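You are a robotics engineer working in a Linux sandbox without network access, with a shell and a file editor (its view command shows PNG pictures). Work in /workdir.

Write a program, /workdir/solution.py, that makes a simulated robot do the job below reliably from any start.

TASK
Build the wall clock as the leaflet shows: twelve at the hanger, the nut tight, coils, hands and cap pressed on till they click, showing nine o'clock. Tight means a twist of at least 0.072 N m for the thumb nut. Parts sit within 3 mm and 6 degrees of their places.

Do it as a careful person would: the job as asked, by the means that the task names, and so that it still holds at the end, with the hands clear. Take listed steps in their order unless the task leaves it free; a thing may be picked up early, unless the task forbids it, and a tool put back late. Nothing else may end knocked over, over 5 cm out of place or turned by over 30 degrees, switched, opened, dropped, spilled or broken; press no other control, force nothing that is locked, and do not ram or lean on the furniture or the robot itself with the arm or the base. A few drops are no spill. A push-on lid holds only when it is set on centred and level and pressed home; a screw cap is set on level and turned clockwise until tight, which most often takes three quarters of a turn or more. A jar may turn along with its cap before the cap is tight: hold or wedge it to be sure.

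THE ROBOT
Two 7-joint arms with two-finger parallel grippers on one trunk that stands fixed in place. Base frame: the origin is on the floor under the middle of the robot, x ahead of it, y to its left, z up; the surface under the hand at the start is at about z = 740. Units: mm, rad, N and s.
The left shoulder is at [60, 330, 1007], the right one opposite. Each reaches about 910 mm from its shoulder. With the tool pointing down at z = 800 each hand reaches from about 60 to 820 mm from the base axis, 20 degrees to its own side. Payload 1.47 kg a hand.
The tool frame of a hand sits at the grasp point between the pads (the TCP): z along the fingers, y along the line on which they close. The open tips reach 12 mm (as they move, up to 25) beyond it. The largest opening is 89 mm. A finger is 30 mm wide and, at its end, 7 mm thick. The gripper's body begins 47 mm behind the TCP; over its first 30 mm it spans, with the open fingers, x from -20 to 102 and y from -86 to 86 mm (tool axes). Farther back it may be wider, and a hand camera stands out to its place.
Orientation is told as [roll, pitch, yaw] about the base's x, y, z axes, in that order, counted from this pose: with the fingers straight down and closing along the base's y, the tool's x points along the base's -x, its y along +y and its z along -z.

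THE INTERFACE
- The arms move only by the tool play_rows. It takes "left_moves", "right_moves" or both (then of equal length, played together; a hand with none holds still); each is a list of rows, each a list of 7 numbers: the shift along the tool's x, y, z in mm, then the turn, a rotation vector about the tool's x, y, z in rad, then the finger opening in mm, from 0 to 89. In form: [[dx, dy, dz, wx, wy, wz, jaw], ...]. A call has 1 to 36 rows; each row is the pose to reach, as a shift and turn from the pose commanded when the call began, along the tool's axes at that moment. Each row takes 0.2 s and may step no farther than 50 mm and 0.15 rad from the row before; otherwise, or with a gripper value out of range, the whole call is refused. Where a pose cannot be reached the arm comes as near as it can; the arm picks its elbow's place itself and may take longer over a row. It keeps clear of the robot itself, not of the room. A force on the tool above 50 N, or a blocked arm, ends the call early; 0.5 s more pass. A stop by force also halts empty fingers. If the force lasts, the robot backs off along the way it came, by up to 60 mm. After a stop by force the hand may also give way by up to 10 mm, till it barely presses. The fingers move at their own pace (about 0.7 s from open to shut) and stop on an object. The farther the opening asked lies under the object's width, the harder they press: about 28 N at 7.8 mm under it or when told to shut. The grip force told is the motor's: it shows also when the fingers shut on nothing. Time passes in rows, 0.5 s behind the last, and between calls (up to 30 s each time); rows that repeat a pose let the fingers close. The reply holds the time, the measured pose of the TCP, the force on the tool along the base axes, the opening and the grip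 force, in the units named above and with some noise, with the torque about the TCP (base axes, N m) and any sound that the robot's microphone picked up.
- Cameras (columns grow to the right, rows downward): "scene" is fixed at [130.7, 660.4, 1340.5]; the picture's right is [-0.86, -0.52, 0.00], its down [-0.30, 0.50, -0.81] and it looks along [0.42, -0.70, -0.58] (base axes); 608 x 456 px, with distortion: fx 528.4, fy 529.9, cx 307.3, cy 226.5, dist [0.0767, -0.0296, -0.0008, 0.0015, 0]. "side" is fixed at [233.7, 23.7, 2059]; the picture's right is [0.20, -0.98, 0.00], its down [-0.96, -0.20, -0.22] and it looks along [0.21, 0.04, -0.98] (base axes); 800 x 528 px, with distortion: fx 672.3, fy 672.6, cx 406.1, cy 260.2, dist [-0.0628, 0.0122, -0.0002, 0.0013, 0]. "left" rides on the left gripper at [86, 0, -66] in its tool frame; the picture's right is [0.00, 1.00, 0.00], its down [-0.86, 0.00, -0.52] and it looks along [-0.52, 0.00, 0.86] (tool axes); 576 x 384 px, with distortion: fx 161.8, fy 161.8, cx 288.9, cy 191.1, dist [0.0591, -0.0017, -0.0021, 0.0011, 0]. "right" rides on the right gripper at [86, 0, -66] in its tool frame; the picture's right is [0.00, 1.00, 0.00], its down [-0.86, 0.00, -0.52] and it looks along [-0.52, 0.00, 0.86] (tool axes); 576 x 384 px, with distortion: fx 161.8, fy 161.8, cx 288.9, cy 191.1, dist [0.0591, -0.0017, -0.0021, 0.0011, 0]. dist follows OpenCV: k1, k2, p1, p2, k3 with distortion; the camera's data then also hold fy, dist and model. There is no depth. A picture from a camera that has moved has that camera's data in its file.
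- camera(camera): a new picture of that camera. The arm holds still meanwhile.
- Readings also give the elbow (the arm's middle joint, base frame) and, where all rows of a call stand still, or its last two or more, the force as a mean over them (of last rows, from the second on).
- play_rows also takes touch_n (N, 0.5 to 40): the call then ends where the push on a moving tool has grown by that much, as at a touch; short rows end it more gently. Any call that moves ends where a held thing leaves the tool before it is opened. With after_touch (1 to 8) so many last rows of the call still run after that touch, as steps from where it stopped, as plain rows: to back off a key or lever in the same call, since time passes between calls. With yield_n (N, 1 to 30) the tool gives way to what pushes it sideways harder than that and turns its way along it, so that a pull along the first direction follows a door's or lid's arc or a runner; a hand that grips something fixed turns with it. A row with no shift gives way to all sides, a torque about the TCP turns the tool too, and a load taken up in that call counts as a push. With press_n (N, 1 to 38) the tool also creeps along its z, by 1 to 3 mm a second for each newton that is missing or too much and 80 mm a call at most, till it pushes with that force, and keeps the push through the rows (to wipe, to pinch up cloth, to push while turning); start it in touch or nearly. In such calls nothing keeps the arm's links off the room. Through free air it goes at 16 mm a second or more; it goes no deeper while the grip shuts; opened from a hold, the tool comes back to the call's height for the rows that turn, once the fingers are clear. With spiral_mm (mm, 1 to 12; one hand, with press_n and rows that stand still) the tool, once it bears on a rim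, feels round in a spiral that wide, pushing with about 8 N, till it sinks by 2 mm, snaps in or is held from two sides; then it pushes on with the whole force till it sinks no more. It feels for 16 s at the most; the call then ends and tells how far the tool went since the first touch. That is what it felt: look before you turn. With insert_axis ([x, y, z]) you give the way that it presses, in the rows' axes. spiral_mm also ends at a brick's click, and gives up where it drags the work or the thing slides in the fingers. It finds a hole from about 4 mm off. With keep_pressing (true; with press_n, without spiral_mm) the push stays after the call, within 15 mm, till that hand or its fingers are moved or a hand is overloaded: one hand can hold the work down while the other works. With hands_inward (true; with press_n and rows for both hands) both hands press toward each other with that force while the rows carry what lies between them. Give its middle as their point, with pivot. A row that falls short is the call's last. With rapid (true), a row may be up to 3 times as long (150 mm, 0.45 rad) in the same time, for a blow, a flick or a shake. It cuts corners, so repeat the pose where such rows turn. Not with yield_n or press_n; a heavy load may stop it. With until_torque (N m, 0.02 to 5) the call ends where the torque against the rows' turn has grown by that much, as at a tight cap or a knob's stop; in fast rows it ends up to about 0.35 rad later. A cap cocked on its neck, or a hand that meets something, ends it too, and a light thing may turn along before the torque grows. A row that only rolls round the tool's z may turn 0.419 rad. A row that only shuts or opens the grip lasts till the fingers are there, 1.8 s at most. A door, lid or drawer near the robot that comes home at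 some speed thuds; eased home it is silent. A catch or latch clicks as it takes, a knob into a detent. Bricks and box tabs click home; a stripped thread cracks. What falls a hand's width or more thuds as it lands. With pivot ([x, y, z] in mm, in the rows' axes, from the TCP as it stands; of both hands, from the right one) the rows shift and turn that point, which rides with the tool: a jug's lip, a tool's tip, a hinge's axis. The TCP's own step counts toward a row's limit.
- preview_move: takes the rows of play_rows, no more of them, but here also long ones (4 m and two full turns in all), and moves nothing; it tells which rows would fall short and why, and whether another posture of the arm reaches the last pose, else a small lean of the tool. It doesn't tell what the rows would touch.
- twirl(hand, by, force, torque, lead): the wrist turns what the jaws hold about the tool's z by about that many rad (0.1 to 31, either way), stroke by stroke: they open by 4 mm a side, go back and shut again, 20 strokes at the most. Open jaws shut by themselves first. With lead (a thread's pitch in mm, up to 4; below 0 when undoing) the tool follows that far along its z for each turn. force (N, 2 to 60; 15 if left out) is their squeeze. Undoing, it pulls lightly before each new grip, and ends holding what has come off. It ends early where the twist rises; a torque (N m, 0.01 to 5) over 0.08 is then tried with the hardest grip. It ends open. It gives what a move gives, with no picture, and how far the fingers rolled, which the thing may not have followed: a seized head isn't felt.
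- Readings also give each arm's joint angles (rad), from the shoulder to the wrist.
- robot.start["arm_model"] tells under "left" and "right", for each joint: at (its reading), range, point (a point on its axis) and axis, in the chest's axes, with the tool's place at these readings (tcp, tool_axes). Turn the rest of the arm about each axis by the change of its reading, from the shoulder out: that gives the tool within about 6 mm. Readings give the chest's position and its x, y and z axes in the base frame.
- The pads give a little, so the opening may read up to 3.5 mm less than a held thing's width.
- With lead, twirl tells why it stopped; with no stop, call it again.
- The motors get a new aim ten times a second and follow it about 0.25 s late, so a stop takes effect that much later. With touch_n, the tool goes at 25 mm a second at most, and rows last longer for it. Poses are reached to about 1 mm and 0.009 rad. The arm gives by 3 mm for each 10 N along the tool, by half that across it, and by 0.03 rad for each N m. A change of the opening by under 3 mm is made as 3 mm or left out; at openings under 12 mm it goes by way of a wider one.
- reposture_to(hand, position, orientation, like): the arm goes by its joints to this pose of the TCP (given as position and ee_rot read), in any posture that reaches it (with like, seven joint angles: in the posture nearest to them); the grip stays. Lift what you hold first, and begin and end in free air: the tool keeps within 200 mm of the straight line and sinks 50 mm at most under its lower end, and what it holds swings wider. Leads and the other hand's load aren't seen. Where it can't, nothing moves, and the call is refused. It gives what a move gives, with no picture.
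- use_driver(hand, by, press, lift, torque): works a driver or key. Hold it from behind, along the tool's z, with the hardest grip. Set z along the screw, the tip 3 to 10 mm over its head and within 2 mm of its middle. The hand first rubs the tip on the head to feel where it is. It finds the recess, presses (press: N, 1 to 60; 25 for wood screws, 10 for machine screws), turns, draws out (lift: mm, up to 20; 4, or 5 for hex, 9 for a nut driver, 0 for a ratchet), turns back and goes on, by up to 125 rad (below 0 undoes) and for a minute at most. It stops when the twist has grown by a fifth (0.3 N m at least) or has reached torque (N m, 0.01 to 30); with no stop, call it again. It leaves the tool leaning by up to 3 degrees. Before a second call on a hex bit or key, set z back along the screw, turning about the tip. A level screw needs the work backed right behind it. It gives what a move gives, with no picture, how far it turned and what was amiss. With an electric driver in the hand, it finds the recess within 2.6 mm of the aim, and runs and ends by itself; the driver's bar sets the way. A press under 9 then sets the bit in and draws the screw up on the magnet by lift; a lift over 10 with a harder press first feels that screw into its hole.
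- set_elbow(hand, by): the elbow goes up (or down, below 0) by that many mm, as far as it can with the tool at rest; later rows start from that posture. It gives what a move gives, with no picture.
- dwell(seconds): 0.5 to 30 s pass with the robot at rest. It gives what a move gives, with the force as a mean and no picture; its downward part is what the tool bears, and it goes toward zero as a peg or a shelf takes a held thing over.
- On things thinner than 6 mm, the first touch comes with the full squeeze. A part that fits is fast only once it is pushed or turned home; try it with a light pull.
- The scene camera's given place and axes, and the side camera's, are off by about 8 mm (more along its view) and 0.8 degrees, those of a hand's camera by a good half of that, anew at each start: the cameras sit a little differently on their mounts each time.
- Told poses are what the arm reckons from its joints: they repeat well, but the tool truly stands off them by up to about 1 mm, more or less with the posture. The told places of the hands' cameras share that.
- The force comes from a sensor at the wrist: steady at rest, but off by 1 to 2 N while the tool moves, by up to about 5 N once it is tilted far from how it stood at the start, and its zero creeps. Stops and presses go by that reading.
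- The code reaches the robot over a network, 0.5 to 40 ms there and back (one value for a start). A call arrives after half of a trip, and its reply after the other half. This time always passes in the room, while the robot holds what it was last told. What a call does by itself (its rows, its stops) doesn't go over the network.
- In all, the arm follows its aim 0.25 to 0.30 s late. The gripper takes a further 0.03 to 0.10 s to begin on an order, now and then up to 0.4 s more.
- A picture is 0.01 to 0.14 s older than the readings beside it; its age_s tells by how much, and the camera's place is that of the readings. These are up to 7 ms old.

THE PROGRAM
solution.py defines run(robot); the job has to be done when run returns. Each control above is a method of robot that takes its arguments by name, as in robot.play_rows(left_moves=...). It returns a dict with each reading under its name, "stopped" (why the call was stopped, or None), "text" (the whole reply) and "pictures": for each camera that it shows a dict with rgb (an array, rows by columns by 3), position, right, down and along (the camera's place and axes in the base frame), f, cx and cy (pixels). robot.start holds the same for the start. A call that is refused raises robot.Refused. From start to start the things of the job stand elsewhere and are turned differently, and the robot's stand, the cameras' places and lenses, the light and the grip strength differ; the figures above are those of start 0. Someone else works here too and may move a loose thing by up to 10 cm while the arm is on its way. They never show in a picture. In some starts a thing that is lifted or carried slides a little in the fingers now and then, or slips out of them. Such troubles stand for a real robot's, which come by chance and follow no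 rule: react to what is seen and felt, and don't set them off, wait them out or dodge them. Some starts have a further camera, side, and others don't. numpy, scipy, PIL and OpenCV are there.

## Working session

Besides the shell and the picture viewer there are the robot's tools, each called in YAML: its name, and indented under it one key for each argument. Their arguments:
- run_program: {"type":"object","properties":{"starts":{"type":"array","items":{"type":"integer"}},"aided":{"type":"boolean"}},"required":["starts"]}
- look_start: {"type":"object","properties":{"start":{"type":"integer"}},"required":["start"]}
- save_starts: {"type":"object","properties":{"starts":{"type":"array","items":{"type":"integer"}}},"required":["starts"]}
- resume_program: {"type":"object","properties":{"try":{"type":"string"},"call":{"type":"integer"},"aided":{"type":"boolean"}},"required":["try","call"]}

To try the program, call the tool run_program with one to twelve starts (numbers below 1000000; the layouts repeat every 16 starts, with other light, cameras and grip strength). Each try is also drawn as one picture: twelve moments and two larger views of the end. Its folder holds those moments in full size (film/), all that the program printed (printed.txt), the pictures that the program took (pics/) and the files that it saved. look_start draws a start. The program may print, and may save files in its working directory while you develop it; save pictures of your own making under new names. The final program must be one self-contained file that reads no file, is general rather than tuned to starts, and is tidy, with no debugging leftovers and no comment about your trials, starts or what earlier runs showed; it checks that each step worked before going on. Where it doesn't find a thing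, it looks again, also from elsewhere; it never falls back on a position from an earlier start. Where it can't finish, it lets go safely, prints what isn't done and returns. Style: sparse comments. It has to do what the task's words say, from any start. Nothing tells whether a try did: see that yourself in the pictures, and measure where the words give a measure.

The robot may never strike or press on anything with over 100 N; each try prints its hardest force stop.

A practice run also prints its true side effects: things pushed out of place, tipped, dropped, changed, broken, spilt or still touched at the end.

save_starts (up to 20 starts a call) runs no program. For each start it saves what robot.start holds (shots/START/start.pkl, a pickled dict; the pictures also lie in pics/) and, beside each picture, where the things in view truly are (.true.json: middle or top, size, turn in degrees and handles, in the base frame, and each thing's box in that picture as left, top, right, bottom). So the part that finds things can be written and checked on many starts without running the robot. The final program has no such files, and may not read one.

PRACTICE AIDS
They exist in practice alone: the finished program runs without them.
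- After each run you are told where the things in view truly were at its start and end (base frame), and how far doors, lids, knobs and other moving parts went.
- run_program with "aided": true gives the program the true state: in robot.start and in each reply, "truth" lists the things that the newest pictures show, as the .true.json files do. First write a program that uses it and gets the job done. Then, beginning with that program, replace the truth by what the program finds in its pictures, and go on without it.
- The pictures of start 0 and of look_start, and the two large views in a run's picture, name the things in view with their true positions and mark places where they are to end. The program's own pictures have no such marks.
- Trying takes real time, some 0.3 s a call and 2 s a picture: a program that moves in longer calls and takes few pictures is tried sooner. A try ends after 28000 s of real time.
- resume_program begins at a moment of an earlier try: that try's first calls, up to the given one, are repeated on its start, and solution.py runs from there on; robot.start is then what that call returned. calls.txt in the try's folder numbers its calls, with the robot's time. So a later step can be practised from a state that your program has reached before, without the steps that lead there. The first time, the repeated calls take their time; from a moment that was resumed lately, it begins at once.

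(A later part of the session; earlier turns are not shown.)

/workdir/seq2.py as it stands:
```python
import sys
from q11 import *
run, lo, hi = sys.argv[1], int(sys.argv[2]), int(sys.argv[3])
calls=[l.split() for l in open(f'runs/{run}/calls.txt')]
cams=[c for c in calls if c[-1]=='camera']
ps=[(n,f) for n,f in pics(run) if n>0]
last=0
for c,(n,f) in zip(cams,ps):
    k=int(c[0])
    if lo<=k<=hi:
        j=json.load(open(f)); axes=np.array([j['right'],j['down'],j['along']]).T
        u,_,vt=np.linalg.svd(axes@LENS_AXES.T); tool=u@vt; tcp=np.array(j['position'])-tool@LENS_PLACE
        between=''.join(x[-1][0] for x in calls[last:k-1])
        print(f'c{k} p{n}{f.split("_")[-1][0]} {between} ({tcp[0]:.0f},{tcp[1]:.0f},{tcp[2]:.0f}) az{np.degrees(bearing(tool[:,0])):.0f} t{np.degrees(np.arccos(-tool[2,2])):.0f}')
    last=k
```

run_program:
  starts: [11007,11008,11009,11010,11011,11012,11013,11014,11015,11016,11017,11022]

```text
start 11007: the program ran to its end; ended at 1397 s after 543 calls; force stops 0; side effects: none; picture: runs/077_start11007/film.png
truly, at the start (base frame, mm): clock movement middle [656.0, -66.0, 776.0], turned 106.0 degrees; pink clock face middle [593.0, 335.0, 768.0], turned -140.0 degrees; hour coil middle [488.0, 15.0, 760.0], turned -90.0 degrees; hour coil middle [458.0, -27.0, 760.0], turned 101.0 degrees; hour coil middle [543.0, 15.0, 760.0], turned -90.0 degrees; hour coil middle [513.0, -45.0, 760.0], turned -120.0 degrees; thumb nut middle [543.0, -105.0, 756.0], turned -90.0 degrees; hour hand middle [587.0, -31.0, 755.0], turned -48.0 degrees; minute hand middle [665.0, -147.0, 745.0], turned -98.0 degrees; pearl cap middle [465.0, -81.0, 758.0], turned -56.0 degrees; clock case middle [571.0, 140.0, 769.0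], turned -90.0 degrees; green work board middle [593.0, 140.0, 757.0], turned -90.0 degrees
truly, at the end (base frame, mm): clock movement middle [549.0, 142.0, 785.0], turned -91.0 degrees; pink clock face middle [557.0, 141.0, 782.0], turned -90.0 degrees; hour coil middle [617.0, 141.0, 788.0], turned -68.0 degrees; hour coil middle [558.0, 201.0, 788.0], turned -124.0 degrees; hour coil middle [497.0, 142.0, 788.0], turned 112.0 degrees; hour coil middle [556.0, 81.0, 788.0], turned -158.0 degrees; thumb nut middle [557.0, 142.0, 784.0], turned -78.0 degrees; hour hand middle [557.0, 154.0, 793.0], turned -91.0 degrees; minute hand middle [577.0, 142.0, 801.0], turned -88.0 degrees; pearl cap middle [557.0, 142.0, 810.0], turned -26.0 degrees; clock case middle [570.0, 141.0, 769.0], turned -91.0 degrees
The clock is built.

start 11008: the program ran to its end; ended at 1637 s after 651 calls; force stops 0; side effects: none; picture: runs/077_start11008/film.png
truly, at the start (base frame, mm): clock movement middle [706.0, -112.0, 776.0], turned 91.0 degrees; pink clock face middle [593.0, 285.0, 768.0], turned -140.0 degrees; hour coil middle [438.0, 20.0, 748.0], turned -64.0 degrees; hour coil middle [426.0, -100.0, 747.0], turned -155.0 degrees; hour coil middle [543.0, -35.0, 760.0], turned -90.0 degrees; hour coil middle [543.0, -95.0, 760.0], turned -90.0 degrees; thumb nut middle [519.0, -138.0, 756.0], turned 101.0 degrees; hour hand middle [610.0, -72.0, 755.0], turned -98.0 degrees; minute hand middle [638.0, -193.0, 755.0], turned -141.0 degrees; pearl cap middle [361.0, -47.0, 746.0], turned -148.0 degrees; clock case middle [571.0, 90.0, 769.0], turned -90.0 degrees; green work board middle [593.0, 90.0, 757.0], turned -90.0 degrees
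truly, at the end (base frame, mm): clock movement middle [549.0, 92.0, 785.0], turned -91.0 degrees; pink clock face middle [556.0, 92.0, 782.0], turned -91.0 degrees; hour coil middle [556.0, 31.0, 788.0], turned -141.0 degrees; hour coil middle [497.0, 92.0, 788.0], turned 38.0 degrees; hour coil middle [557.0, 151.0, 788.0], turned 21.0 degrees; hour coil middle [617.0, 90.0, 788.0], turned -79.0 degrees; thumb nut middle [557.0, 92.0, 784.0], turned 95.0 degrees; hour hand middle [557.0, 104.0, 793.0], turned -93.0 degrees; minute hand middle [577.0, 92.0, 801.0], turned -90.0 degrees; pearl cap middle [557.0, 92.0, 810.0], turned -142.0 degrees
Once more, as the face slipped in the fingers
The clock is built.

start 11009: the program ran to its end; ended at 1793 s after 719 calls; force stops 0; side effects: none; picture: runs/077_start11009/film.png
truly, at the start (base frame, mm): clock movement middle [664.0, -41.0, 776.0], turned -80.0 degrees; pink clock face middle [593.0, 335.0, 768.0], turned -140.0 degrees; hour coil middle [431.0, 25.0, 748.0], turned 21.0 degrees; hour coil middle [407.0, -21.0, 748.0], turned -117.0 degrees; hour coil middle [535.0, 25.0, 760.0], turned -141.0 degrees; hour coil middle [543.0, -45.0, 760.0], turned -90.0 degrees; thumb nut middle [504.0, -164.0, 744.0], turned -23.0 degrees; hour hand middle [587.0, -19.0, 755.0], turned 127.0 degrees; minute hand middle [674.0, -149.0, 751.0], turned -51.0 degrees; pearl cap middle [455.0, -81.0, 758.0], turned 63.0 degrees; clock case middle [571.0, 140.0, 769.0], turned -90.0 degrees; green work board middle [593.0, 140.0, 757.0], turned -90.0 degrees
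truly, at the end (base frame, mm): clock movement middle [548.0, 140.0, 785.0], turned -91.0 degrees; pink clock face middle [555.0, 141.0, 782.0], turned -90.0 degrees; hour coil middle [496.0, 140.0, 788.0], turned -99.0 degrees; hour coil middle [556.0, 80.0, 788.0], turned -159.0 degrees; hour coil middle [616.0, 140.0, 788.0], turned -101.0 degrees; hour coil middle [556.0, 200.0, 788.0], turned 45.0 degrees; thumb nut middle [556.0, 140.0, 784.0], turned 76.0 degrees; hour hand middle [556.0, 153.0, 793.0], turned -90.0 degrees; minute hand middle [576.0, 140.0, 801.0], turned -91.0 degrees; pearl cap middle [556.0, 140.0, 810.0], turned 95.0 degrees; clock case middle [569.0, 140.0, 769.0], turned -90.0 degrees
Once more, as the movement slipped in the fingers
Once more, as the nut slides over the thread, so it is upside down
Once more, as the minute hand slipped in the fingers
The clock is built.

start 11010: the program ran to its end; ended at 1759 s after 671 calls; force stops 0; side effects: none; picture: runs/077_start11010/film.png
truly, at the start (base frame, mm): clock movement middle [707.0, -38.0, 776.0], turned 69.0 degrees; pink clock face middle [593.0, 285.0, 768.0], turned -140.0 degrees; hour coil middle [488.0, -35.0, 760.0], turned -90.0 degrees; hour coil middle [458.0, -90.0, 760.0], turned 149.0 degrees; hour coil middle [543.0, -35.0, 760.0], turned -90.0 degrees; hour coil middle [543.0, -95.0, 760.0], turned -90.0 degrees; thumb nut middle [543.0, -155.0, 756.0], turned -90.0 degrees; hour hand middle [669.0, -134.0, 755.0], turned 19.0 degrees; minute hand middle [587.0, -193.0, 754.0], turned -15.0 degrees; pearl cap middle [441.0, -169.0, 746.0], turned 109.0 degrees; clock case middle [571.0, 90.0, 769.0], turned -90.0 degrees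; green work board middle [593.0, 90.0, 757.0], turned -90.0 degrees
truly, at the end (base frame, mm): clock movement middle [549.0, 92.0, 785.0], turned -91.0 degrees; pink clock face middle [556.0, 92.0, 782.0], turned -91.0 degrees; hour coil middle [617.0, 90.0, 788.0], turned -46.0 degrees; hour coil middle [558.0, 151.0, 788.0], turned -58.0 degrees; hour coil middle [497.0, 92.0, 788.0], turned 112.0 degrees; hour coil middle [556.0, 31.0, 788.0], turned -136.0 degrees; thumb nut middle [557.0, 92.0, 784.0], turned -86.0 degrees; hour hand middle [557.0, 104.0, 793.0], turned -93.0 degrees; minute hand middle [577.0, 91.0, 801.0], turned -92.0 degrees; pearl cap middle [557.0, 92.0, 810.0], turned -80.0 degrees
The clock is built.

start 11011: the program ran to its end; ended at 1489 s after 571 calls; force stops 0; side effects: none; picture: runs/077_start11011/film.png
truly, at the start (base frame, mm): clock movement middle [817.0, 176.0, 776.0], turned -86.0 degrees; pink clock face middle [693.0, 335.0, 768.0], turned -140.0 degrees; hour coil middle [525.0, 58.0, 748.0], turned 79.0 degrees; hour coil middle [532.0, -9.0, 747.0], turned -73.0 degrees; hour coil middle [632.0, 11.0, 760.0], turned -135.0 degrees; hour coil middle [643.0, -45.0, 760.0], turned -90.0 degrees; thumb nut middle [643.0, -105.0, 756.0], turned -90.0 degrees; hour hand middle [697.0, -7.0, 755.0], turned -92.0 degrees; minute hand middle [741.0, -123.0, 755.0], turned -68.0 degrees; pearl cap middle [427.0, -25.0, 746.0], turned 21.0 degrees; clock case middle [671.0, 140.0, 769.0], turned -90.0 degrees; green work board middle [693.0, 140.0, 757.0], turned -90.0 degrees
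truly, at the end (base frame, mm): clock movement middle [649.0, 141.0, 785.0], turned -91.0 degrees; pink clock face middle [657.0, 142.0, 782.0], turned -90.0 degrees; hour coil middle [597.0, 141.0, 788.0], turned -69.0 degrees; hour coil middle [657.0, 81.0, 788.0], turned 22.0 degrees; hour coil middle [717.0, 141.0, 788.0], turned -98.0 degrees; hour coil middle [657.0, 201.0, 788.0], turned 22.0 degrees; thumb nut middle [657.0, 141.0, 784.0], turned -148.0 degrees; hour hand middle [657.0, 154.0, 793.0], turned -90.0 degrees; minute hand middle [677.0, 141.0, 801.0], turned -91.0 degrees; pearl cap middle [657.0, 141.0, 810.0], turned 54.0 degrees
The clock is built.

start 11012: the program ran to its end; ended at 1631 s after 646 calls; force stops 0; side effects: none; picture: runs/077_start11012/film.png
truly, at the start (base frame, mm): clock movement middle [714.0, -14.0, 776.0], turned -5.0 degrees; pink clock face middle [593.0, 335.0, 768.0], turned -140.0 degrees; hour coil middle [420.0, -5.0, 748.0], turned -25.0 degrees; hour coil middle [409.0, -71.0, 748.0], turned -153.0 degrees; hour coil middle [543.0, 15.0, 760.0], turned -90.0 degrees; hour coil middle [543.0, -45.0, 760.0], turned -90.0 degrees; thumb nut middle [543.0, -105.0, 756.0], turned -90.0 degrees; hour hand middle [610.0, -22.0, 755.0], turned -98.0 degrees; minute hand middle [665.0, -101.0, 755.0], turned -43.0 degrees; pearl cap middle [523.0, -155.0, 746.0], turned 96.0 degrees; clock case middle [571.0, 140.0, 769.0], turned -90.0 degrees; green work board middle [593.0, 140.0, 757.0], turned -90.0 degrees
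truly, at the end (base frame, mm): clock movement middle [548.0, 141.0, 785.0], turned -91.0 degrees; pink clock face middle [556.0, 141.0, 782.0], turned -90.0 degrees; hour coil middle [556.0, 81.0, 788.0], turned -126.0 degrees; hour coil middle [497.0, 141.0, 788.0], turned 68.0 degrees; hour coil middle [617.0, 140.0, 788.0], turned -68.0 degrees; hour coil middle [557.0, 201.0, 788.0], turned 44.0 degrees; thumb nut middle [556.0, 141.0, 784.0], turned -75.0 degrees; hour hand middle [556.0, 153.0, 793.0], turned -88.0 degrees; minute hand middle [576.0, 141.0, 801.0], turned -91.0 degrees; pearl cap middle [556.0, 141.0, 810.0], turned 55.0 degrees; clock case middle [570.0, 141.0, 769.0], turned -91.0 degrees
Once more, as something is in the way of the fingers at the cap
The clock is built.

start 11013: the program ran to its end; ended at 1865 s after 737 calls; force stops 0; side effects: ck cap on the floor; picture: runs/077_start11013/film.png
truly, at the start (base frame, mm): clock movement middle [760.0, -33.0, 776.0], turned 41.0 degrees; pink clock face middle [643.0, 335.0, 768.0], turned -140.0 degrees; hour coil middle [470.0, 106.0, 748.0], turned 8.0 degrees; hour coil middle [473.0, -34.0, 748.0], turned 92.0 degrees; hour coil middle [593.0, 15.0, 760.0], turned -90.0 degrees; hour coil middle [561.0, -37.0, 760.0], turned -33.0 degrees; thumb nut middle [593.0, -105.0, 756.0], turned -90.0 degrees; hour hand middle [660.0, -22.0, 755.0], turned -98.0 degrees; minute hand middle [660.0, -93.0, 755.0], turned 50.0 degrees; pearl cap middle [507.0, -99.0, 758.0], turned 28.0 degrees; clock case middle [621.0, 140.0, 769.0], turned -90.0 degrees; green work board middle [643.0, 140.0, 757.0], turned -90.0 degrees
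truly, at the end (base frame, mm): clock movement middle [599.0, 140.0, 785.0], turned -90.0 degrees; pink clock face middle [606.0, 140.0, 782.0], turned -89.0 degrees; hour coil middle [606.0, 200.0, 788.0], turned 112.0 degrees; hour coil middle [667.0, 140.0, 788.0], turned 91.0 degrees; hour coil middle [547.0, 139.0, 788.0], turned 111.0 degrees; hour coil middle [608.0, 80.0, 788.0], turned -112.0 degrees; thumb nut middle [607.0, 140.0, 784.0], turned -73.0 degrees; hour hand middle [607.0, 152.0, 793.0], turned -90.0 degrees; minute hand middle [627.0, 140.0, 801.0], turned -91.0 degrees; pearl cap middle [195.0, 941.0, 6.0], turned 23.0 degrees
Once more, as the coil slipped in the fingers
Once more, as the cap slipped in the fingers
Stopped, as no cap was found. Not done: cap

start 11014: the program ran to its end; ended at 1593 s after 615 calls; force stops 0; side effects: none; picture: runs/077_start11014/film.png
truly, at the start (base frame, mm): clock movement middle [717.0, -24.0, 776.0], turned 175.0 degrees; pink clock face middle [643.0, 335.0, 768.0], turned -140.0 degrees; hour coil middle [478.0, 85.0, 748.0], turned 75.0 degrees; hour coil middle [517.0, -16.0, 760.0], turned 160.0 degrees; hour coil middle [563.0, 20.0, 760.0], turned -180.0 degrees; hour coil middle [593.0, -45.0, 760.0], turned -90.0 degrees; thumb nut middle [593.0, -105.0, 756.0], turned -90.0 degrees; hour hand middle [660.0, -22.0, 755.0], turned -98.0 degrees; minute hand middle [636.0, -101.0, 755.0], turned -149.0 degrees; pearl cap middle [552.0, -164.0, 746.0], turned -73.0 degrees; clock case middle [621.0, 140.0, 769.0], turned -90.0 degrees; green work board middle [643.0, 140.0, 757.0], turned -90.0 degrees
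truly, at the end (base frame, mm): clock movement middle [599.0, 142.0, 785.0], turned -91.0 degrees; pink clock face middle [606.0, 141.0, 782.0], turned -90.0 degrees; hour coil middle [547.0, 142.0, 788.0], turned -68.0 degrees; hour coil middle [667.0, 141.0, 788.0], turned -145.0 degrees; hour coil middle [606.0, 81.0, 788.0], turned 113.0 degrees; hour coil middle [608.0, 201.0, 788.0], turned 23.0 degrees; thumb nut middle [607.0, 142.0, 784.0], turned -75.0 degrees; hour hand middle [607.0, 154.0, 793.0], turned -90.0 degrees; minute hand middle [627.0, 141.0, 801.0], turned -91.0 degrees; pearl cap middle [607.0, 142.0, 810.0], turned -7.0 degrees
Once more, as the coil slipped in the fingers
Once more, as the minute hand slipped in the fingers
The clock is built.

start 11015: the program ran to its end; ended at 1389 s after 554 calls; force stops 0; side effects: none; picture: runs/077_start11015/film.png
truly, at the start (base frame, mm): clock movement middle [765.0, 51.0, 776.0], turned 176.0 degrees; pink clock face middle [643.0, 335.0, 768.0], turned -140.0 degrees; hour coil middle [490.0, 94.0, 752.0], turned 118.0 degrees; hour coil middle [476.0, -33.0, 748.0], turned -98.0 degrees; hour coil middle [574.0, 31.0, 760.0], turned 173.0 degrees; hour coil middle [584.0, -11.0, 760.0], turned -67.0 degrees; thumb nut middle [584.0, -130.0, 756.0], turned 29.0 degrees; hour hand middle [632.0, -32.0, 755.0], turned -172.0 degrees; minute hand middle [642.0, -106.0, 755.0], turned -41.0 degrees; pearl cap middle [380.0, -70.0, 746.0], turned 10.0 degrees; clock case middle [621.0, 140.0, 769.0], turned -90.0 degrees; green work board middle [643.0, 140.0, 757.0], turned -90.0 degrees
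truly, at the end (base frame, mm): clock movement middle [599.0, 142.0, 785.0], turned -91.0 degrees; pink clock face middle [607.0, 142.0, 782.0], turned -90.0 degrees; hour coil middle [608.0, 201.0, 788.0], turned 22.0 degrees; hour coil middle [547.0, 142.0, 788.0], turned 113.0 degrees; hour coil middle [607.0, 81.0, 788.0], turned 115.0 degrees; hour coil middle [667.0, 141.0, 788.0], turned -23.0 degrees; thumb nut middle [607.0, 142.0, 784.0], turned 49.0 degrees; hour hand middle [607.0, 154.0, 793.0], turned -90.0 degrees; minute hand middle [627.0, 141.0, 801.0], turned -91.0 degrees; pearl cap middle [607.0, 142.0, 810.0], turned 52.0 degrees
Once more, as the nut slipped in the fingers
The clock is built.

start 11016: the program ran to its end; ended at 1517 s after 584 calls; force stops 0; side effects: none; picture: runs/077_start11016/film.png
truly, at the start (base frame, mm): clock movement middle [733.0, 7.0, 776.0], turned 12.0 degrees; pink clock face middle [643.0, 335.0, 768.0], turned -140.0 degrees; hour coil middle [514.0, 9.0, 760.0], turned -94.0 degrees; hour coil middle [548.0, -71.0, 760.0], turned 31.0 degrees; hour coil middle [593.0, 15.0, 760.0], turned -90.0 degrees; hour coil middle [593.0, -45.0, 760.0], turned -90.0 degrees; thumb nut middle [593.0, -105.0, 756.0], turned -90.0 degrees; hour hand middle [631.0, -29.0, 755.0], turned 94.0 degrees; minute hand middle [738.0, -104.0, 755.0], turned -60.0 degrees; pearl cap middle [599.0, -179.0, 746.0], turned -72.0 degrees; clock case middle [621.0, 140.0, 769.0], turned -90.0 degrees; green work board middle [643.0, 140.0, 757.0], turned -90.0 degrees
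truly, at the end (base frame, mm): clock movement middle [599.0, 142.0, 785.0], turned -90.0 degrees; pink clock face middle [607.0, 141.0, 782.0], turned -90.0 degrees; hour coil middle [667.0, 141.0, 788.0], turned -68.0 degrees; hour coil middle [547.0, 141.0, 788.0], turned -112.0 degrees; hour coil middle [607.0, 81.0, 788.0], turned -166.0 degrees; hour coil middle [608.0, 201.0, 788.0], turned -1.0 degrees; thumb nut middle [607.0, 142.0, 784.0], turned -75.0 degrees; hour hand middle [607.0, 154.0, 793.0], turned -90.0 degrees; minute hand middle [627.0, 142.0, 801.0], turned -90.0 degrees; pearl cap middle [607.0, 142.0, 810.0], turned -126.0 degrees
The clock is built.

start 11017: the program ran to its end; ended at 1306 s after 530 calls; force stops 0; side effects: none; picture: runs/077_start11017/film.png
truly, at the start (base frame, mm): clock movement middle [680.0, -79.0, 776.0], turned 113.0 degrees; pink clock face middle [593.0, 285.0, 768.0], turned -140.0 degrees; hour coil middle [436.0, -15.0, 748.0], turned -81.0 degrees; hour coil middle [390.0, -83.0, 748.0], turned -65.0 degrees; hour coil middle [506.0, -17.0, 760.0], turned -4.0 degrees; hour coil middle [543.0, -95.0, 760.0], turned -90.0 degrees; thumb nut middle [523.0, -160.0, 756.0], turned 123.0 degrees; hour hand middle [610.0, -72.0, 755.0], turned -98.0 degrees; minute hand middle [633.0, -153.0, 755.0], turned -84.0 degrees; pearl cap middle [331.0, -87.0, 746.0], turned -83.0 degrees; clock case middle [571.0, 90.0, 769.0], turned -90.0 degrees; green work board middle [593.0, 90.0, 757.0], turned -90.0 degrees
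truly, at the end (base frame, mm): clock movement middle [548.0, 92.0, 785.0], turned -91.0 degrees; pink clock face middle [557.0, 92.0, 782.0], turned -90.0 degrees; hour coil middle [497.0, 92.0, 788.0], turned 112.0 degrees; hour coil middle [556.0, 31.0, 788.0], turned -113.0 degrees; hour coil middle [557.0, 151.0, 788.0], turned 124.0 degrees; hour coil middle [617.0, 91.0, 788.0], turned -47.0 degrees; thumb nut middle [556.0, 92.0, 784.0], turned 125.0 degrees; hour hand middle [557.0, 104.0, 793.0], turned -91.0 degrees; minute hand middle [576.0, 91.0, 801.0], turned -91.0 degrees; pearl cap middle [556.0, 92.0, 810.0], turned -56.0 degrees
The clock is built.

start 11022: the program ran to its end; ended at 1583 s after 618 calls; force stops 0; side effects: none; picture: runs/077_start11022/film.png
truly, at the start (base frame, mm): clock movement middle [772.0, -14.0, 776.0], turned -9.0 degrees; pink clock face middle [643.0, 335.0, 768.0], turned -140.0 degrees; hour coil middle [538.0, 15.0, 760.0], turned -90.0 degrees; hour coil middle [552.0, -33.0, 760.0], turned 8.0 degrees; hour coil middle [593.0, 15.0, 760.0], turned -90.0 degrees; hour coil middle [593.0, -45.0, 760.0], turned -90.0 degrees; thumb nut middle [577.0, -85.0, 756.0], turned -77.0 degrees; hour hand middle [711.0, -50.0, 755.0], turned 70.0 degrees; minute hand middle [669.0, -148.0, 752.0], turned 26.0 degrees; pearl cap middle [490.0, -112.0, 746.0], turned -67.0 degrees; clock case middle [621.0, 140.0, 769.0], turned -90.0 degrees; green work board middle [643.0, 140.0, 757.0], turned -90.0 degrees
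truly, at the end (base frame, mm): clock movement middle [599.0, 142.0, 785.0], turned -91.0 degrees; pink clock face middle [607.0, 142.0, 782.0], turned -91.0 degrees; hour coil middle [667.0, 140.0, 788.0], turned -69.0 degrees; hour coil middle [547.0, 143.0, 788.0], turned 111.0 degrees; hour coil middle [608.0, 202.0, 788.0], turned 9.0 degrees; hour coil middle [606.0, 82.0, 788.0], turned -114.0 degrees; thumb nut middle [607.0, 142.0, 784.0], turned -64.0 degrees; hour hand middle [607.0, 154.0, 793.0], turned -92.0 degrees; minute hand middle [627.0, 141.0, 801.0], turned -91.0 degrees; pearl cap middle [607.0, 142.0, 810.0], turned -83.0 degrees
Once more, as the coil slipped in the fingers
The clock is built.
```

```bash
cd /workdir && python3 seq2.py 077_start11013 540 640 | cut -c1-70 | paste -sd'|'
```

```text
c541 p598l p (582,149,844) az-19 t25|c543 p600l p (629,157,845) az-139 t25|c545 p602l p (629,125,831) az-157 t25|c547 p604l p (594,134,836) az-67 t12|c549 p606l p (577,103,831) az23 t25|c551 p608l p (615,88,831) az113 t25|c553 p610l p (591,62,832) az119 t25|c555 p612l p (549,88,831) az-1 t25|c557 p615l p (592,111,831) az-121 t25|c560 p618l pp (619,149,886) az70 t0|c562 p620l p (409,39,886) az70 t0|c564 p622l p (409,-161,886) az70 t0|c566 p624l p (677,25,885) az40 t0|c570 p628r prp (484,-105,885) az-80 t0|c574 p632r prp (623,25,885) az-80 t0|c576 p634r p (663,-104,886) az-80 t0|c580 p638l prp (641,45,789) az110 t0|c582 p640l p (653,59,823) az19 t12|c586 p644l prp (648,29,803) az-71 t0|c588 p646l p (613,72,822) az-145 t12|c592 p651l prp (634,50,823) az-121 t12|c594 p653l p (656,62,823) az-1 t12|c596 p655l p (634,76,823) az119 t12|c600 p659l prp (619,150,885) az70 t0|c602 p661l p (409,40,886) az70 t0|c604 p663l p (409,-161,886) az70 t0|c606 p665l p (677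,25,886) az40 t0|c608 p667l p (423,249,885) az70 t0|c610 p669l p (673,320,886) az70 t0|c612 p671l p (463,459,885) az70 t0|c614 p673l p (663,479,886) az70 t0|c618 p677r prp (483,-105,885) az-80 t0|c622 p681r prp (622,26,886) az-80 t0|c624 p683r p (663,-104,886) az-80 t0|c626 p685r p (378,-195,885) az-80 t0|c628 p687r p (567,105,885) az-80 t0|c632 p692l prp (759,274,791) az101 t0|c634 p694l p (806,278,841) az26 t30|c636 p696l p (806,270,841) az-34 t30|c640 p700l prp (786,280,811) az-124 t12
```

```bash
cd /workdir && md5sum solution.py bak_final/solution_075.py && wc -l solution.py && python3 seq2.py 077_start11013 505 548
```

```text
469bc36096f18acff567af4327a1101a  solution.py
469bc36096f18acff567af4327a1101a  bak_final/solution_075.py
1972 solution.py
c506 p562l p (613,112,845) az101 t25
c508 p564l p (510,-129,804) az91 t25
c510 p566l p (482,-101,803) az1 t25
c512 p568l p (509,-72,803) az-89 t25
c514 p570l p (538,-100,803) az-179 t25
c516 p572l p (529,-82,803) az-140 t25
c518 p574l p (481,-90,803) az-20 t25
c520 p576l p (513,-127,803) az100 t25
c529 p586l pppppppp (508,-100,802) az-45 t0
c539 p596l ppppppppp (614,111,845) az101 t25
c541 p598l p (582,149,844) az-19 t25
c543 p600l p (629,157,845) az-139 t25
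c545 p602l p (629,125,831) az-157 t25
c547 p604l p (594,134,836) az-67 t12
```

```bash
cd /workdir && ls runs 2>/dev/null | tail -5; ls -d */077_start11013 077_start11013 2>/dev/null; cat seq2.py | head -30
```

```text
077_start11014
077_start11015
077_start11016
077_start11017
077_start11022
runs/077_start11013
import sys
from q11 import *
run, lo, hi = sys.argv[1], int(sys.argv[2]), int(sys.argv[3])
calls=[l.split() for l in open(f'runs/{run}/calls.txt')]
cams=[c for c in calls if c[-1]=='camera']
ps=[(n,f) for n,f in pics(run) if n>0]
last=0
for c,(n,f) in zip(cams,ps):
    k=int(c[0])
    if lo<=k<=hi:
        j=json.load(open(f)); axes=np.array([j['right'],j['down'],j['along']]).T
        u,_,vt=np.linalg.svd(axes@LENS_AXES.T); tool=u@vt; tcp=np.array(j['position'])-tool@LENS_PLACE
        between=''.join(x[-1][0] for x in calls[last:k-1])
        print(f'c{k} p{n}{f.split("_")[-1][0]} {between} ({tcp[0]:.0f},{tcp[1]:.0f},{tcp[2]:.0f}) az{np.degrees(bearing(tool[:,0])):.0f} t{np.degrees(np.arccos(-tool[2,2])):.0f}')
    last=k
```

```bash
cd /workdir && wc -l p*_*.py && grep -n "^def \|^class \|^    def " p7_job.py p2*.py p1*.py
```

```text
  120 p1_base.py
  170 p2_shapes.py
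  180 p3_view.py
  166 p4_arm.py
  291 p5_find.py
  351 p6_bench.py
  162 p6_read.py
  532 p7_job.py
    3 probe_truth.py
 1975 total
p7_job.py:13:class Job:
p7_job.py:14:    def __init__(self, robot):
p7_job.py:19:    def go(self, arm, p, axes, jaw=None):
p7_job.py:25:    def park(self, arm):
p7_job.py:30:    def nearer(self, place):
p7_job.py:34:    def look_around(self, arm, target, count, offset=0.0, farther=1.0):
p7_job.py:46:    def look_down(self, arm, eye, azimuth, tilt=0.0):
p7_job.py:54:    def prepare(self):
p7_job.py:72:    def overview(self, least=2, ignored=()):
p7_job.py:80:    def survey(self, wide=False):
p7_job.py:88:    def confirm(self, body, least):
p7_job.py:95:    def sight_face(self, recalibrate=False):
p7_job.py:107:    def sight_case(self):
p7_job.py:113:    def sight_post(self, pin):
p7_job.py:120:    def leads(self, kind, sweep):
p7_job.py:132:    def find(self, kind):
p7_job.py:146:    def examine(self, kind, place, sweep):
p7_job.py:162:    def feel_cap(self, poses):
p7_job.py:179:    def seize(self, arm, body, p, axes, jaw, width):
p7_job.py:200:    def grasp(self, arm, grasp):
p7_job.py:208:    def take(self, arm, grasp):
p7_job.py:217:    def release(self, arm, opening=6.0):
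p7_job.py:223:    def nest(self, yaw):
p7_job.py:226:    def laying_pose(self, arm):
p7_job.py:236:    def lay_down(self, arm):
p7_job.py:251:    def expect(self, body):
p7_job.py:263:    def roll(self, body, arm, line, axes):
p7_job.py:270:    def drag(self, body, arm, line, axes):
p7_job.py:278:    def ferry(self, body, arm, grasp):
p7_job.py:282:    def fetch(self, kind, goals, body=None):
p7_job.py:294:    def shift(self, body):
p7_job.py:306:    def hover(self, goal, height):
p7_job.py:316:    def ease_in(self, p, play, slow):
p7_job.py:330:    def fit_movement(self):
p7_job.py:345:    def carry_face(self, goal):
p7_job.py:352:    def fit_face(self):
p7_job.py:369:    def fit_small(self, kind, pin=None):
p7_job.py:394:    def put_on(self, goals, post_height):
p7_job.py:413:    def push_home(self, goal):
p7_job.py:421:    def screw_down(self, seated):
p7_job.py:434:    def grasp_mounted(self, mounted, goals, grip=None):
p7_job.py:440:    def tighten(self, nut, goals):
p7_job.py:452:    def set_hand(self, hand, goal):
p7_job.py:469:    def recover(self):
p7_job.py:492:    def attempt(self, step, *arguments):
p7_job.py:508:    def finish(self):
p7_job.py:520:def run(robot):
p2_shapes.py:1:def line(a, b, gap=1.5):
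p2_shapes.py:8:def circle(centre, radius, axis=UP, gap=1.5):
p2_shapes.py:15:class Tube:
p2_shapes.py:18:    def __init__(self, radius, low, high, hole=0.0, at=(0.0, 0.0)):
p2_shapes.py:22:    def distance(self, p):
p2_shapes.py:27:    def edges(self, eye):
p2_shapes.py:34:class Prism:
p2_shapes.py:35:    def __init__(self, corners, low, high, gap=2.0):
p2_shapes.py:44:    def distance(self, p):
p2_shapes.py:48:    def edges(self, eye):
p2_shapes.py:52:def box(xs, ys, zs, gap=3.0):
p2_shapes.py:56:def pointer(half, shoulder, length, thick):
p2_shapes.py:60:class Ball:
p2_shapes.py:61:    def __init__(self, radius, z, cut=None):
p2_shapes.py:65:    def distance(self, p):
p2_shapes.py:68:    def edges(self, eye):
p2_shapes.py:76:class Marks:
p2_shapes.py:77:    def __init__(self, *rows):
p2_shapes.py:80:    def distance(self, p):
p2_shapes.py:83:    def edges(self, eye):
p2_shapes.py:88:def skin_of(solids):
p2_shapes.py:93:class Body:
p2_shapes.py:96:    def __init__(self, kind, p, axes=np.eye(3), solids=None):
p2_shapes.py:102:    def middle(self):
p2_shapes.py:106:    def tilt(self):
p2_shapes.py:110:    def yaw(self):
p2_shapes.py:113:    def copy(self):
p2_shapes.py:116:    def skin(self):
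p2_shapes.py:119:    def within(self, p, axes):
p2_shapes.py:122:    def riding(self, p, axes):
p2_shapes.py:125:    def world(self, local):
p2_shapes.py:128:    def distance(self, points):
p2_shapes.py:132:    def edges(self, eye):
p2_shapes.py:137:    def hides(self, points, eye):
p1_base.py:24:def vec(*values):
p1_base.py:28:def unit(v):
p1_base.py:32:def wrap(angle, period=2 * math.pi):
p1_base.py:36:def apart(a, b):
p1_base.py:41:def heading(angle):
p1_base.py:45:def bearing(v):
p1_base.py:49:def spin(rotvec):
p1_base.py:53:def spin_of(matrix):
p1_base.py:57:def leaning(towards, tilt):
p1_base.py:61:def tool_axes(azimuth, tilt=0.0):
p1_base.py:66:def tip_depth(jaw):
p1_base.py:70:def straight(start, goal, step=40.0):
p1_base.py:76:class Chain:
p1_base.py:77:    def __init__(self, start, side):
p1_base.py:85:    def forward(self, q):
p1_base.py:93:    def solve(self, p, axes, q):
p1_base.py:105:    def posture(self, p, axes):
```

```bash
cd /workdir && cat p4_arm.py
```

```text
TABLE, BOARD_TOP, LOOSE_TOP, SHAFT_TOP = 740.0, 752.0, 770.0, 809.0
PARKED = {"left": vec(300, 380, 1000), "right": vec(270, -330, 1220)}
# How far the tool may lean, in degrees; the right arm has a wall beside it.
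STEEPEST = {"left": 90, "right": 37}
NAMES = {"movement": "movement", "case": "case", "face": "face", "dial": "face", "coil": "coil", "nut": "nut",
         "hour": "hour hand", "minute": "minute hand", "cap": "cap"}


class Trouble(Exception):
    """A step went wrong in a way that another attempt may mend."""


class Unfinished(Exception):
    """The job can't go on."""


class Arm:
    def __init__(self, robot, side):
        self.robot, self.side = robot, side
        self.chain = Chain(robot.start, side)
        self.shoulder = self.chain.points[0]
        self.mount, self.finger_views, self.balked = np.zeros(6), [], []
        self.jaw, self.held, self.held_width, self.tare, self.fastened = 89.0, None, 0.0, 0.0, False
        self.read(robot.start)

    def listen(self, text):
        """A part snaps as it goes home and pops as it comes off again."""
        home, off = max(text.rfind("snap"), text.rfind("rose to the torque")), text.rfind("pop")
        if home != off:
            self.fastened = home > off

    def read(self, reply, path=None):
        """Takes in a reply. Rows count from the commanded pose, so that is tracked beside the reached one."""
        self.stopped, text = reply.get("stopped"), reply.get("text", "")
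        self.listen(text)
        self.p = np.array(reply[self.side + "_position"], float)
        self.axes = Rotation.from_euler("xyz", reply[self.side + "_ee_rot"]).as_matrix() @ DOWN
        self.width, self.load = reply[self.side + "_gripper_width"], -reply[self.side + "_force"][2]
        self.q = np.array(reply[self.side + "_joint angles"], float)
        aim = None
        if path and "out of reach" not in text and "now the measured" not in text:
            aim = path[-1]
            if self.stopped:
                fine = [pose for a, b in zip(path, path[1:]) for pose in straight(a, b, 0.25)]
                aim = min(fine, key=lambda pose: np.linalg.norm(pose[0] - self.p))
        if aim is None or np.linalg.norm(aim[0] - self.p) > 2.5:
            self.aim, self.aim_axes, self.doubt = self.p, self.axes, 1.0
        elif np.linalg.norm(aim[0] - path[0][0]) > 0.3 or len(path) == 1:
            share = self.doubt / (self.doubt + 1)
            self.aim = aim[0] + share * (self.p - aim[0])
            self.aim_axes = spin(share * spin_of(self.axes @ aim[1].T)) @ aim[1]
            self.doubt = share + 0.03
        else:
            self.aim, self.aim_axes = aim
        if self.held and (self.width < self.held_width - 2.5 or "left the tool" in text):
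            raise Trouble(f"the {NAMES[self.held.kind]} slipped in the fingers")
        return text

    def play(self, poses, jaw=None, **options):
        self.jaw = self.jaw if jaw is None else float(np.clip(jaw, 0, 89))
        rows = [[*map(float, self.aim_axes.T @ (p - self.aim)), *map(float, spin_of(self.aim_axes.T @ axes)), self.jaw]
                for p, axes in poses]
        path = None if "press_n" in options else [(self.aim, self.aim_axes)] + poses
        self.read(self.robot.play_rows(**{self.side + "_moves": rows}, **options), path)

    def follow(self, poses, jaw=None, **options):
        while poses:
            turns = [np.linalg.norm(spin_of(self.aim_axes.T @ axes)) for _, axes in poses[:36]]
            count = next((k for k, turn in enumerate(turns) if turn > 2.8), len(turns))
            self.play(poses[:count], jaw, **options)
            if self.stopped or count == len(poses):
                return
            poses = straight((self.aim, self.aim_axes), poses[count]) + poses[count + 1:]

    def move(self, p=None, axes=None, jaw=None, step=40.0, hold=0, **options):
        goal = (self.aim if p is None else p, self.aim_axes if axes is None else axes)
        self.follow(straight((self.aim, self.aim_axes), goal, step) + [goal] * hold, jaw, **options)

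    def lower(self, p, slow=8.0, touch=4.0, step=1.2):
        """Goes straight to p, the last stretch slowly, unless something is touched; tells how far short it ended."""
        start, way = (self.aim, self.aim_axes), p - self.aim
        near = (p - way * min(1, slow / (np.linalg.norm(way) + 1e-9)), self.aim_axes)
        self.follow(straight(start, near, 4.5) + straight(near, (p, self.aim_axes), step), touch_n=touch)
        return self.p[2] - p[2]

    def press(self, force):
        """Pushes down and eases off in steps, aiming a little toward the shoulder as the loaded arm stretches out."""
        way = self.aim_axes.T @ unit(0.36 * unit((self.shoulder - self.p) * vec(1, 1, 0)) - UP)
        for push in (force, 9.0, 2.0):
            self.move(hold=5, press_n=push, insert_axis=way.tolist())

    def grip(self, jaw):
        self.move(jaw=jaw, hold=2)

    def shut_on(self, part):
        """The round cap is held gently, as fingers that drive on would shoot it away if it slid."""
        self.grip(0)
        if part.kind == "cap" and self.width > 9:
            self.grip(self.width - 1.4)

    @property
    def carried(self):
        return self.held.riding(self.p, self.axes)

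    def perch(self, p, axes, height):
        """A reachable pose above the given one, drawn toward the shoulder where need be."""
        inward = unit((self.shoulder - p) * vec(1, 1, 0))
        for back in (0, 10, 20, 40, 70, 110, -30, -60):
            high = vec(p[0], p[1], max(p[2], height)) + back * inward
            q = self.chain.posture(high, axes)
            if q is not None:
                return high, q
        return vec(p[0], p[1], max(p[2], height)), self.q

    def travel(self, p, axes, peaks, jaw=None):
        """Up, over by the joints so that the wrist never turns through its stop, and down; a load is kept low."""
        slant = math.acos(np.clip(-max(axes[2, 2], self.axes[2, 2]), -1, 1))
        spread, floor, hang, step = math.inf, SHAFT_TOP, 36.0, 40.0
        if self.held:
            skin = self.held.skin()
            extent = np.linalg.norm(skin[:, :2], axis=1).max()
            floor, step = LOOSE_TOP, 20.0
            hang = max(25, skin[:, 2].max()) + 8 + extent * (0.15 + math.sin(slant))
            spread = 55 + extent if slant < rad(20) else spread

        def level(place):
            return peaks[apart(peaks, place) < spread, 2].max(initial=floor) + hang + 25 * (slant > rad(36))

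        first, q0 = self.perch(self.aim, self.aim_axes, level(self.aim))
        last, q1 = self.perch(p, axes, level(p))
        if abs(self.q[2]) > 0.45 or np.abs(self.q - q0)[[0, 4, 6]].max() > 0.9:
            self.move(first, step=20)
            with contextlib.suppress(self.robot.Refused):
                self.reposture(first + 50 * UP, self.aim_axes, q0)
            first = self.aim
        poses = straight((self.aim, self.aim_axes), (first, self.aim_axes), 20)
        count = max(np.abs(q1 - q0).max() / 0.4, np.linalg.norm(last - first) / (step - 2))
        for share in np.linspace(0, 1, 2 + int(count))[1:-1]:
            points, _, tool = self.chain.forward(q0 + share * (q1 - q0))
            poses += straight(poses[-1], (vec(*points[7, :2], max(points[7, 2], level(points[7]))), tool), step)
        poses += straight(poses[-1], (last, axes), step) + [(last, axes)]
        self.follow(poses + straight(poses[-1], (p, axes), 20) + [(p, axes)] * 2, jaw)
        if not self.stopped and 2.5 < np.linalg.norm(self.p - p) < 25:
            self.move(p, axes, step=10, touch_n=6.0)
        if np.linalg.norm(self.p - p) > 25:
            self.balked.append(q1)
        if np.linalg.norm(self.p - p) > 4:
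            raise Trouble(f"the {self.side} arm stopped short")

    def reposture(self, p, axes, q):
        angles = Rotation.from_matrix(axes @ DOWN).as_euler("xyz")
        reply = self.robot.reposture_to(hand=self.side, position=p.tolist(), orientation=angles.tolist(),
                                        like=q.tolist())
        self.doubt = 0.2
        self.read(reply, [(p, axes)])

    def fold(self):
        pose = PARKED[self.side], tool_axes(0)
        self.reposture(*pose, self.chain.posture(*pose))

    def look(self):
        reply = self.robot.camera(camera=self.side)
        self.listen(reply.get("text", ""))
        return View(reply["pictures"][self.side], self.p, self.axes, self.width, self.mount)
```

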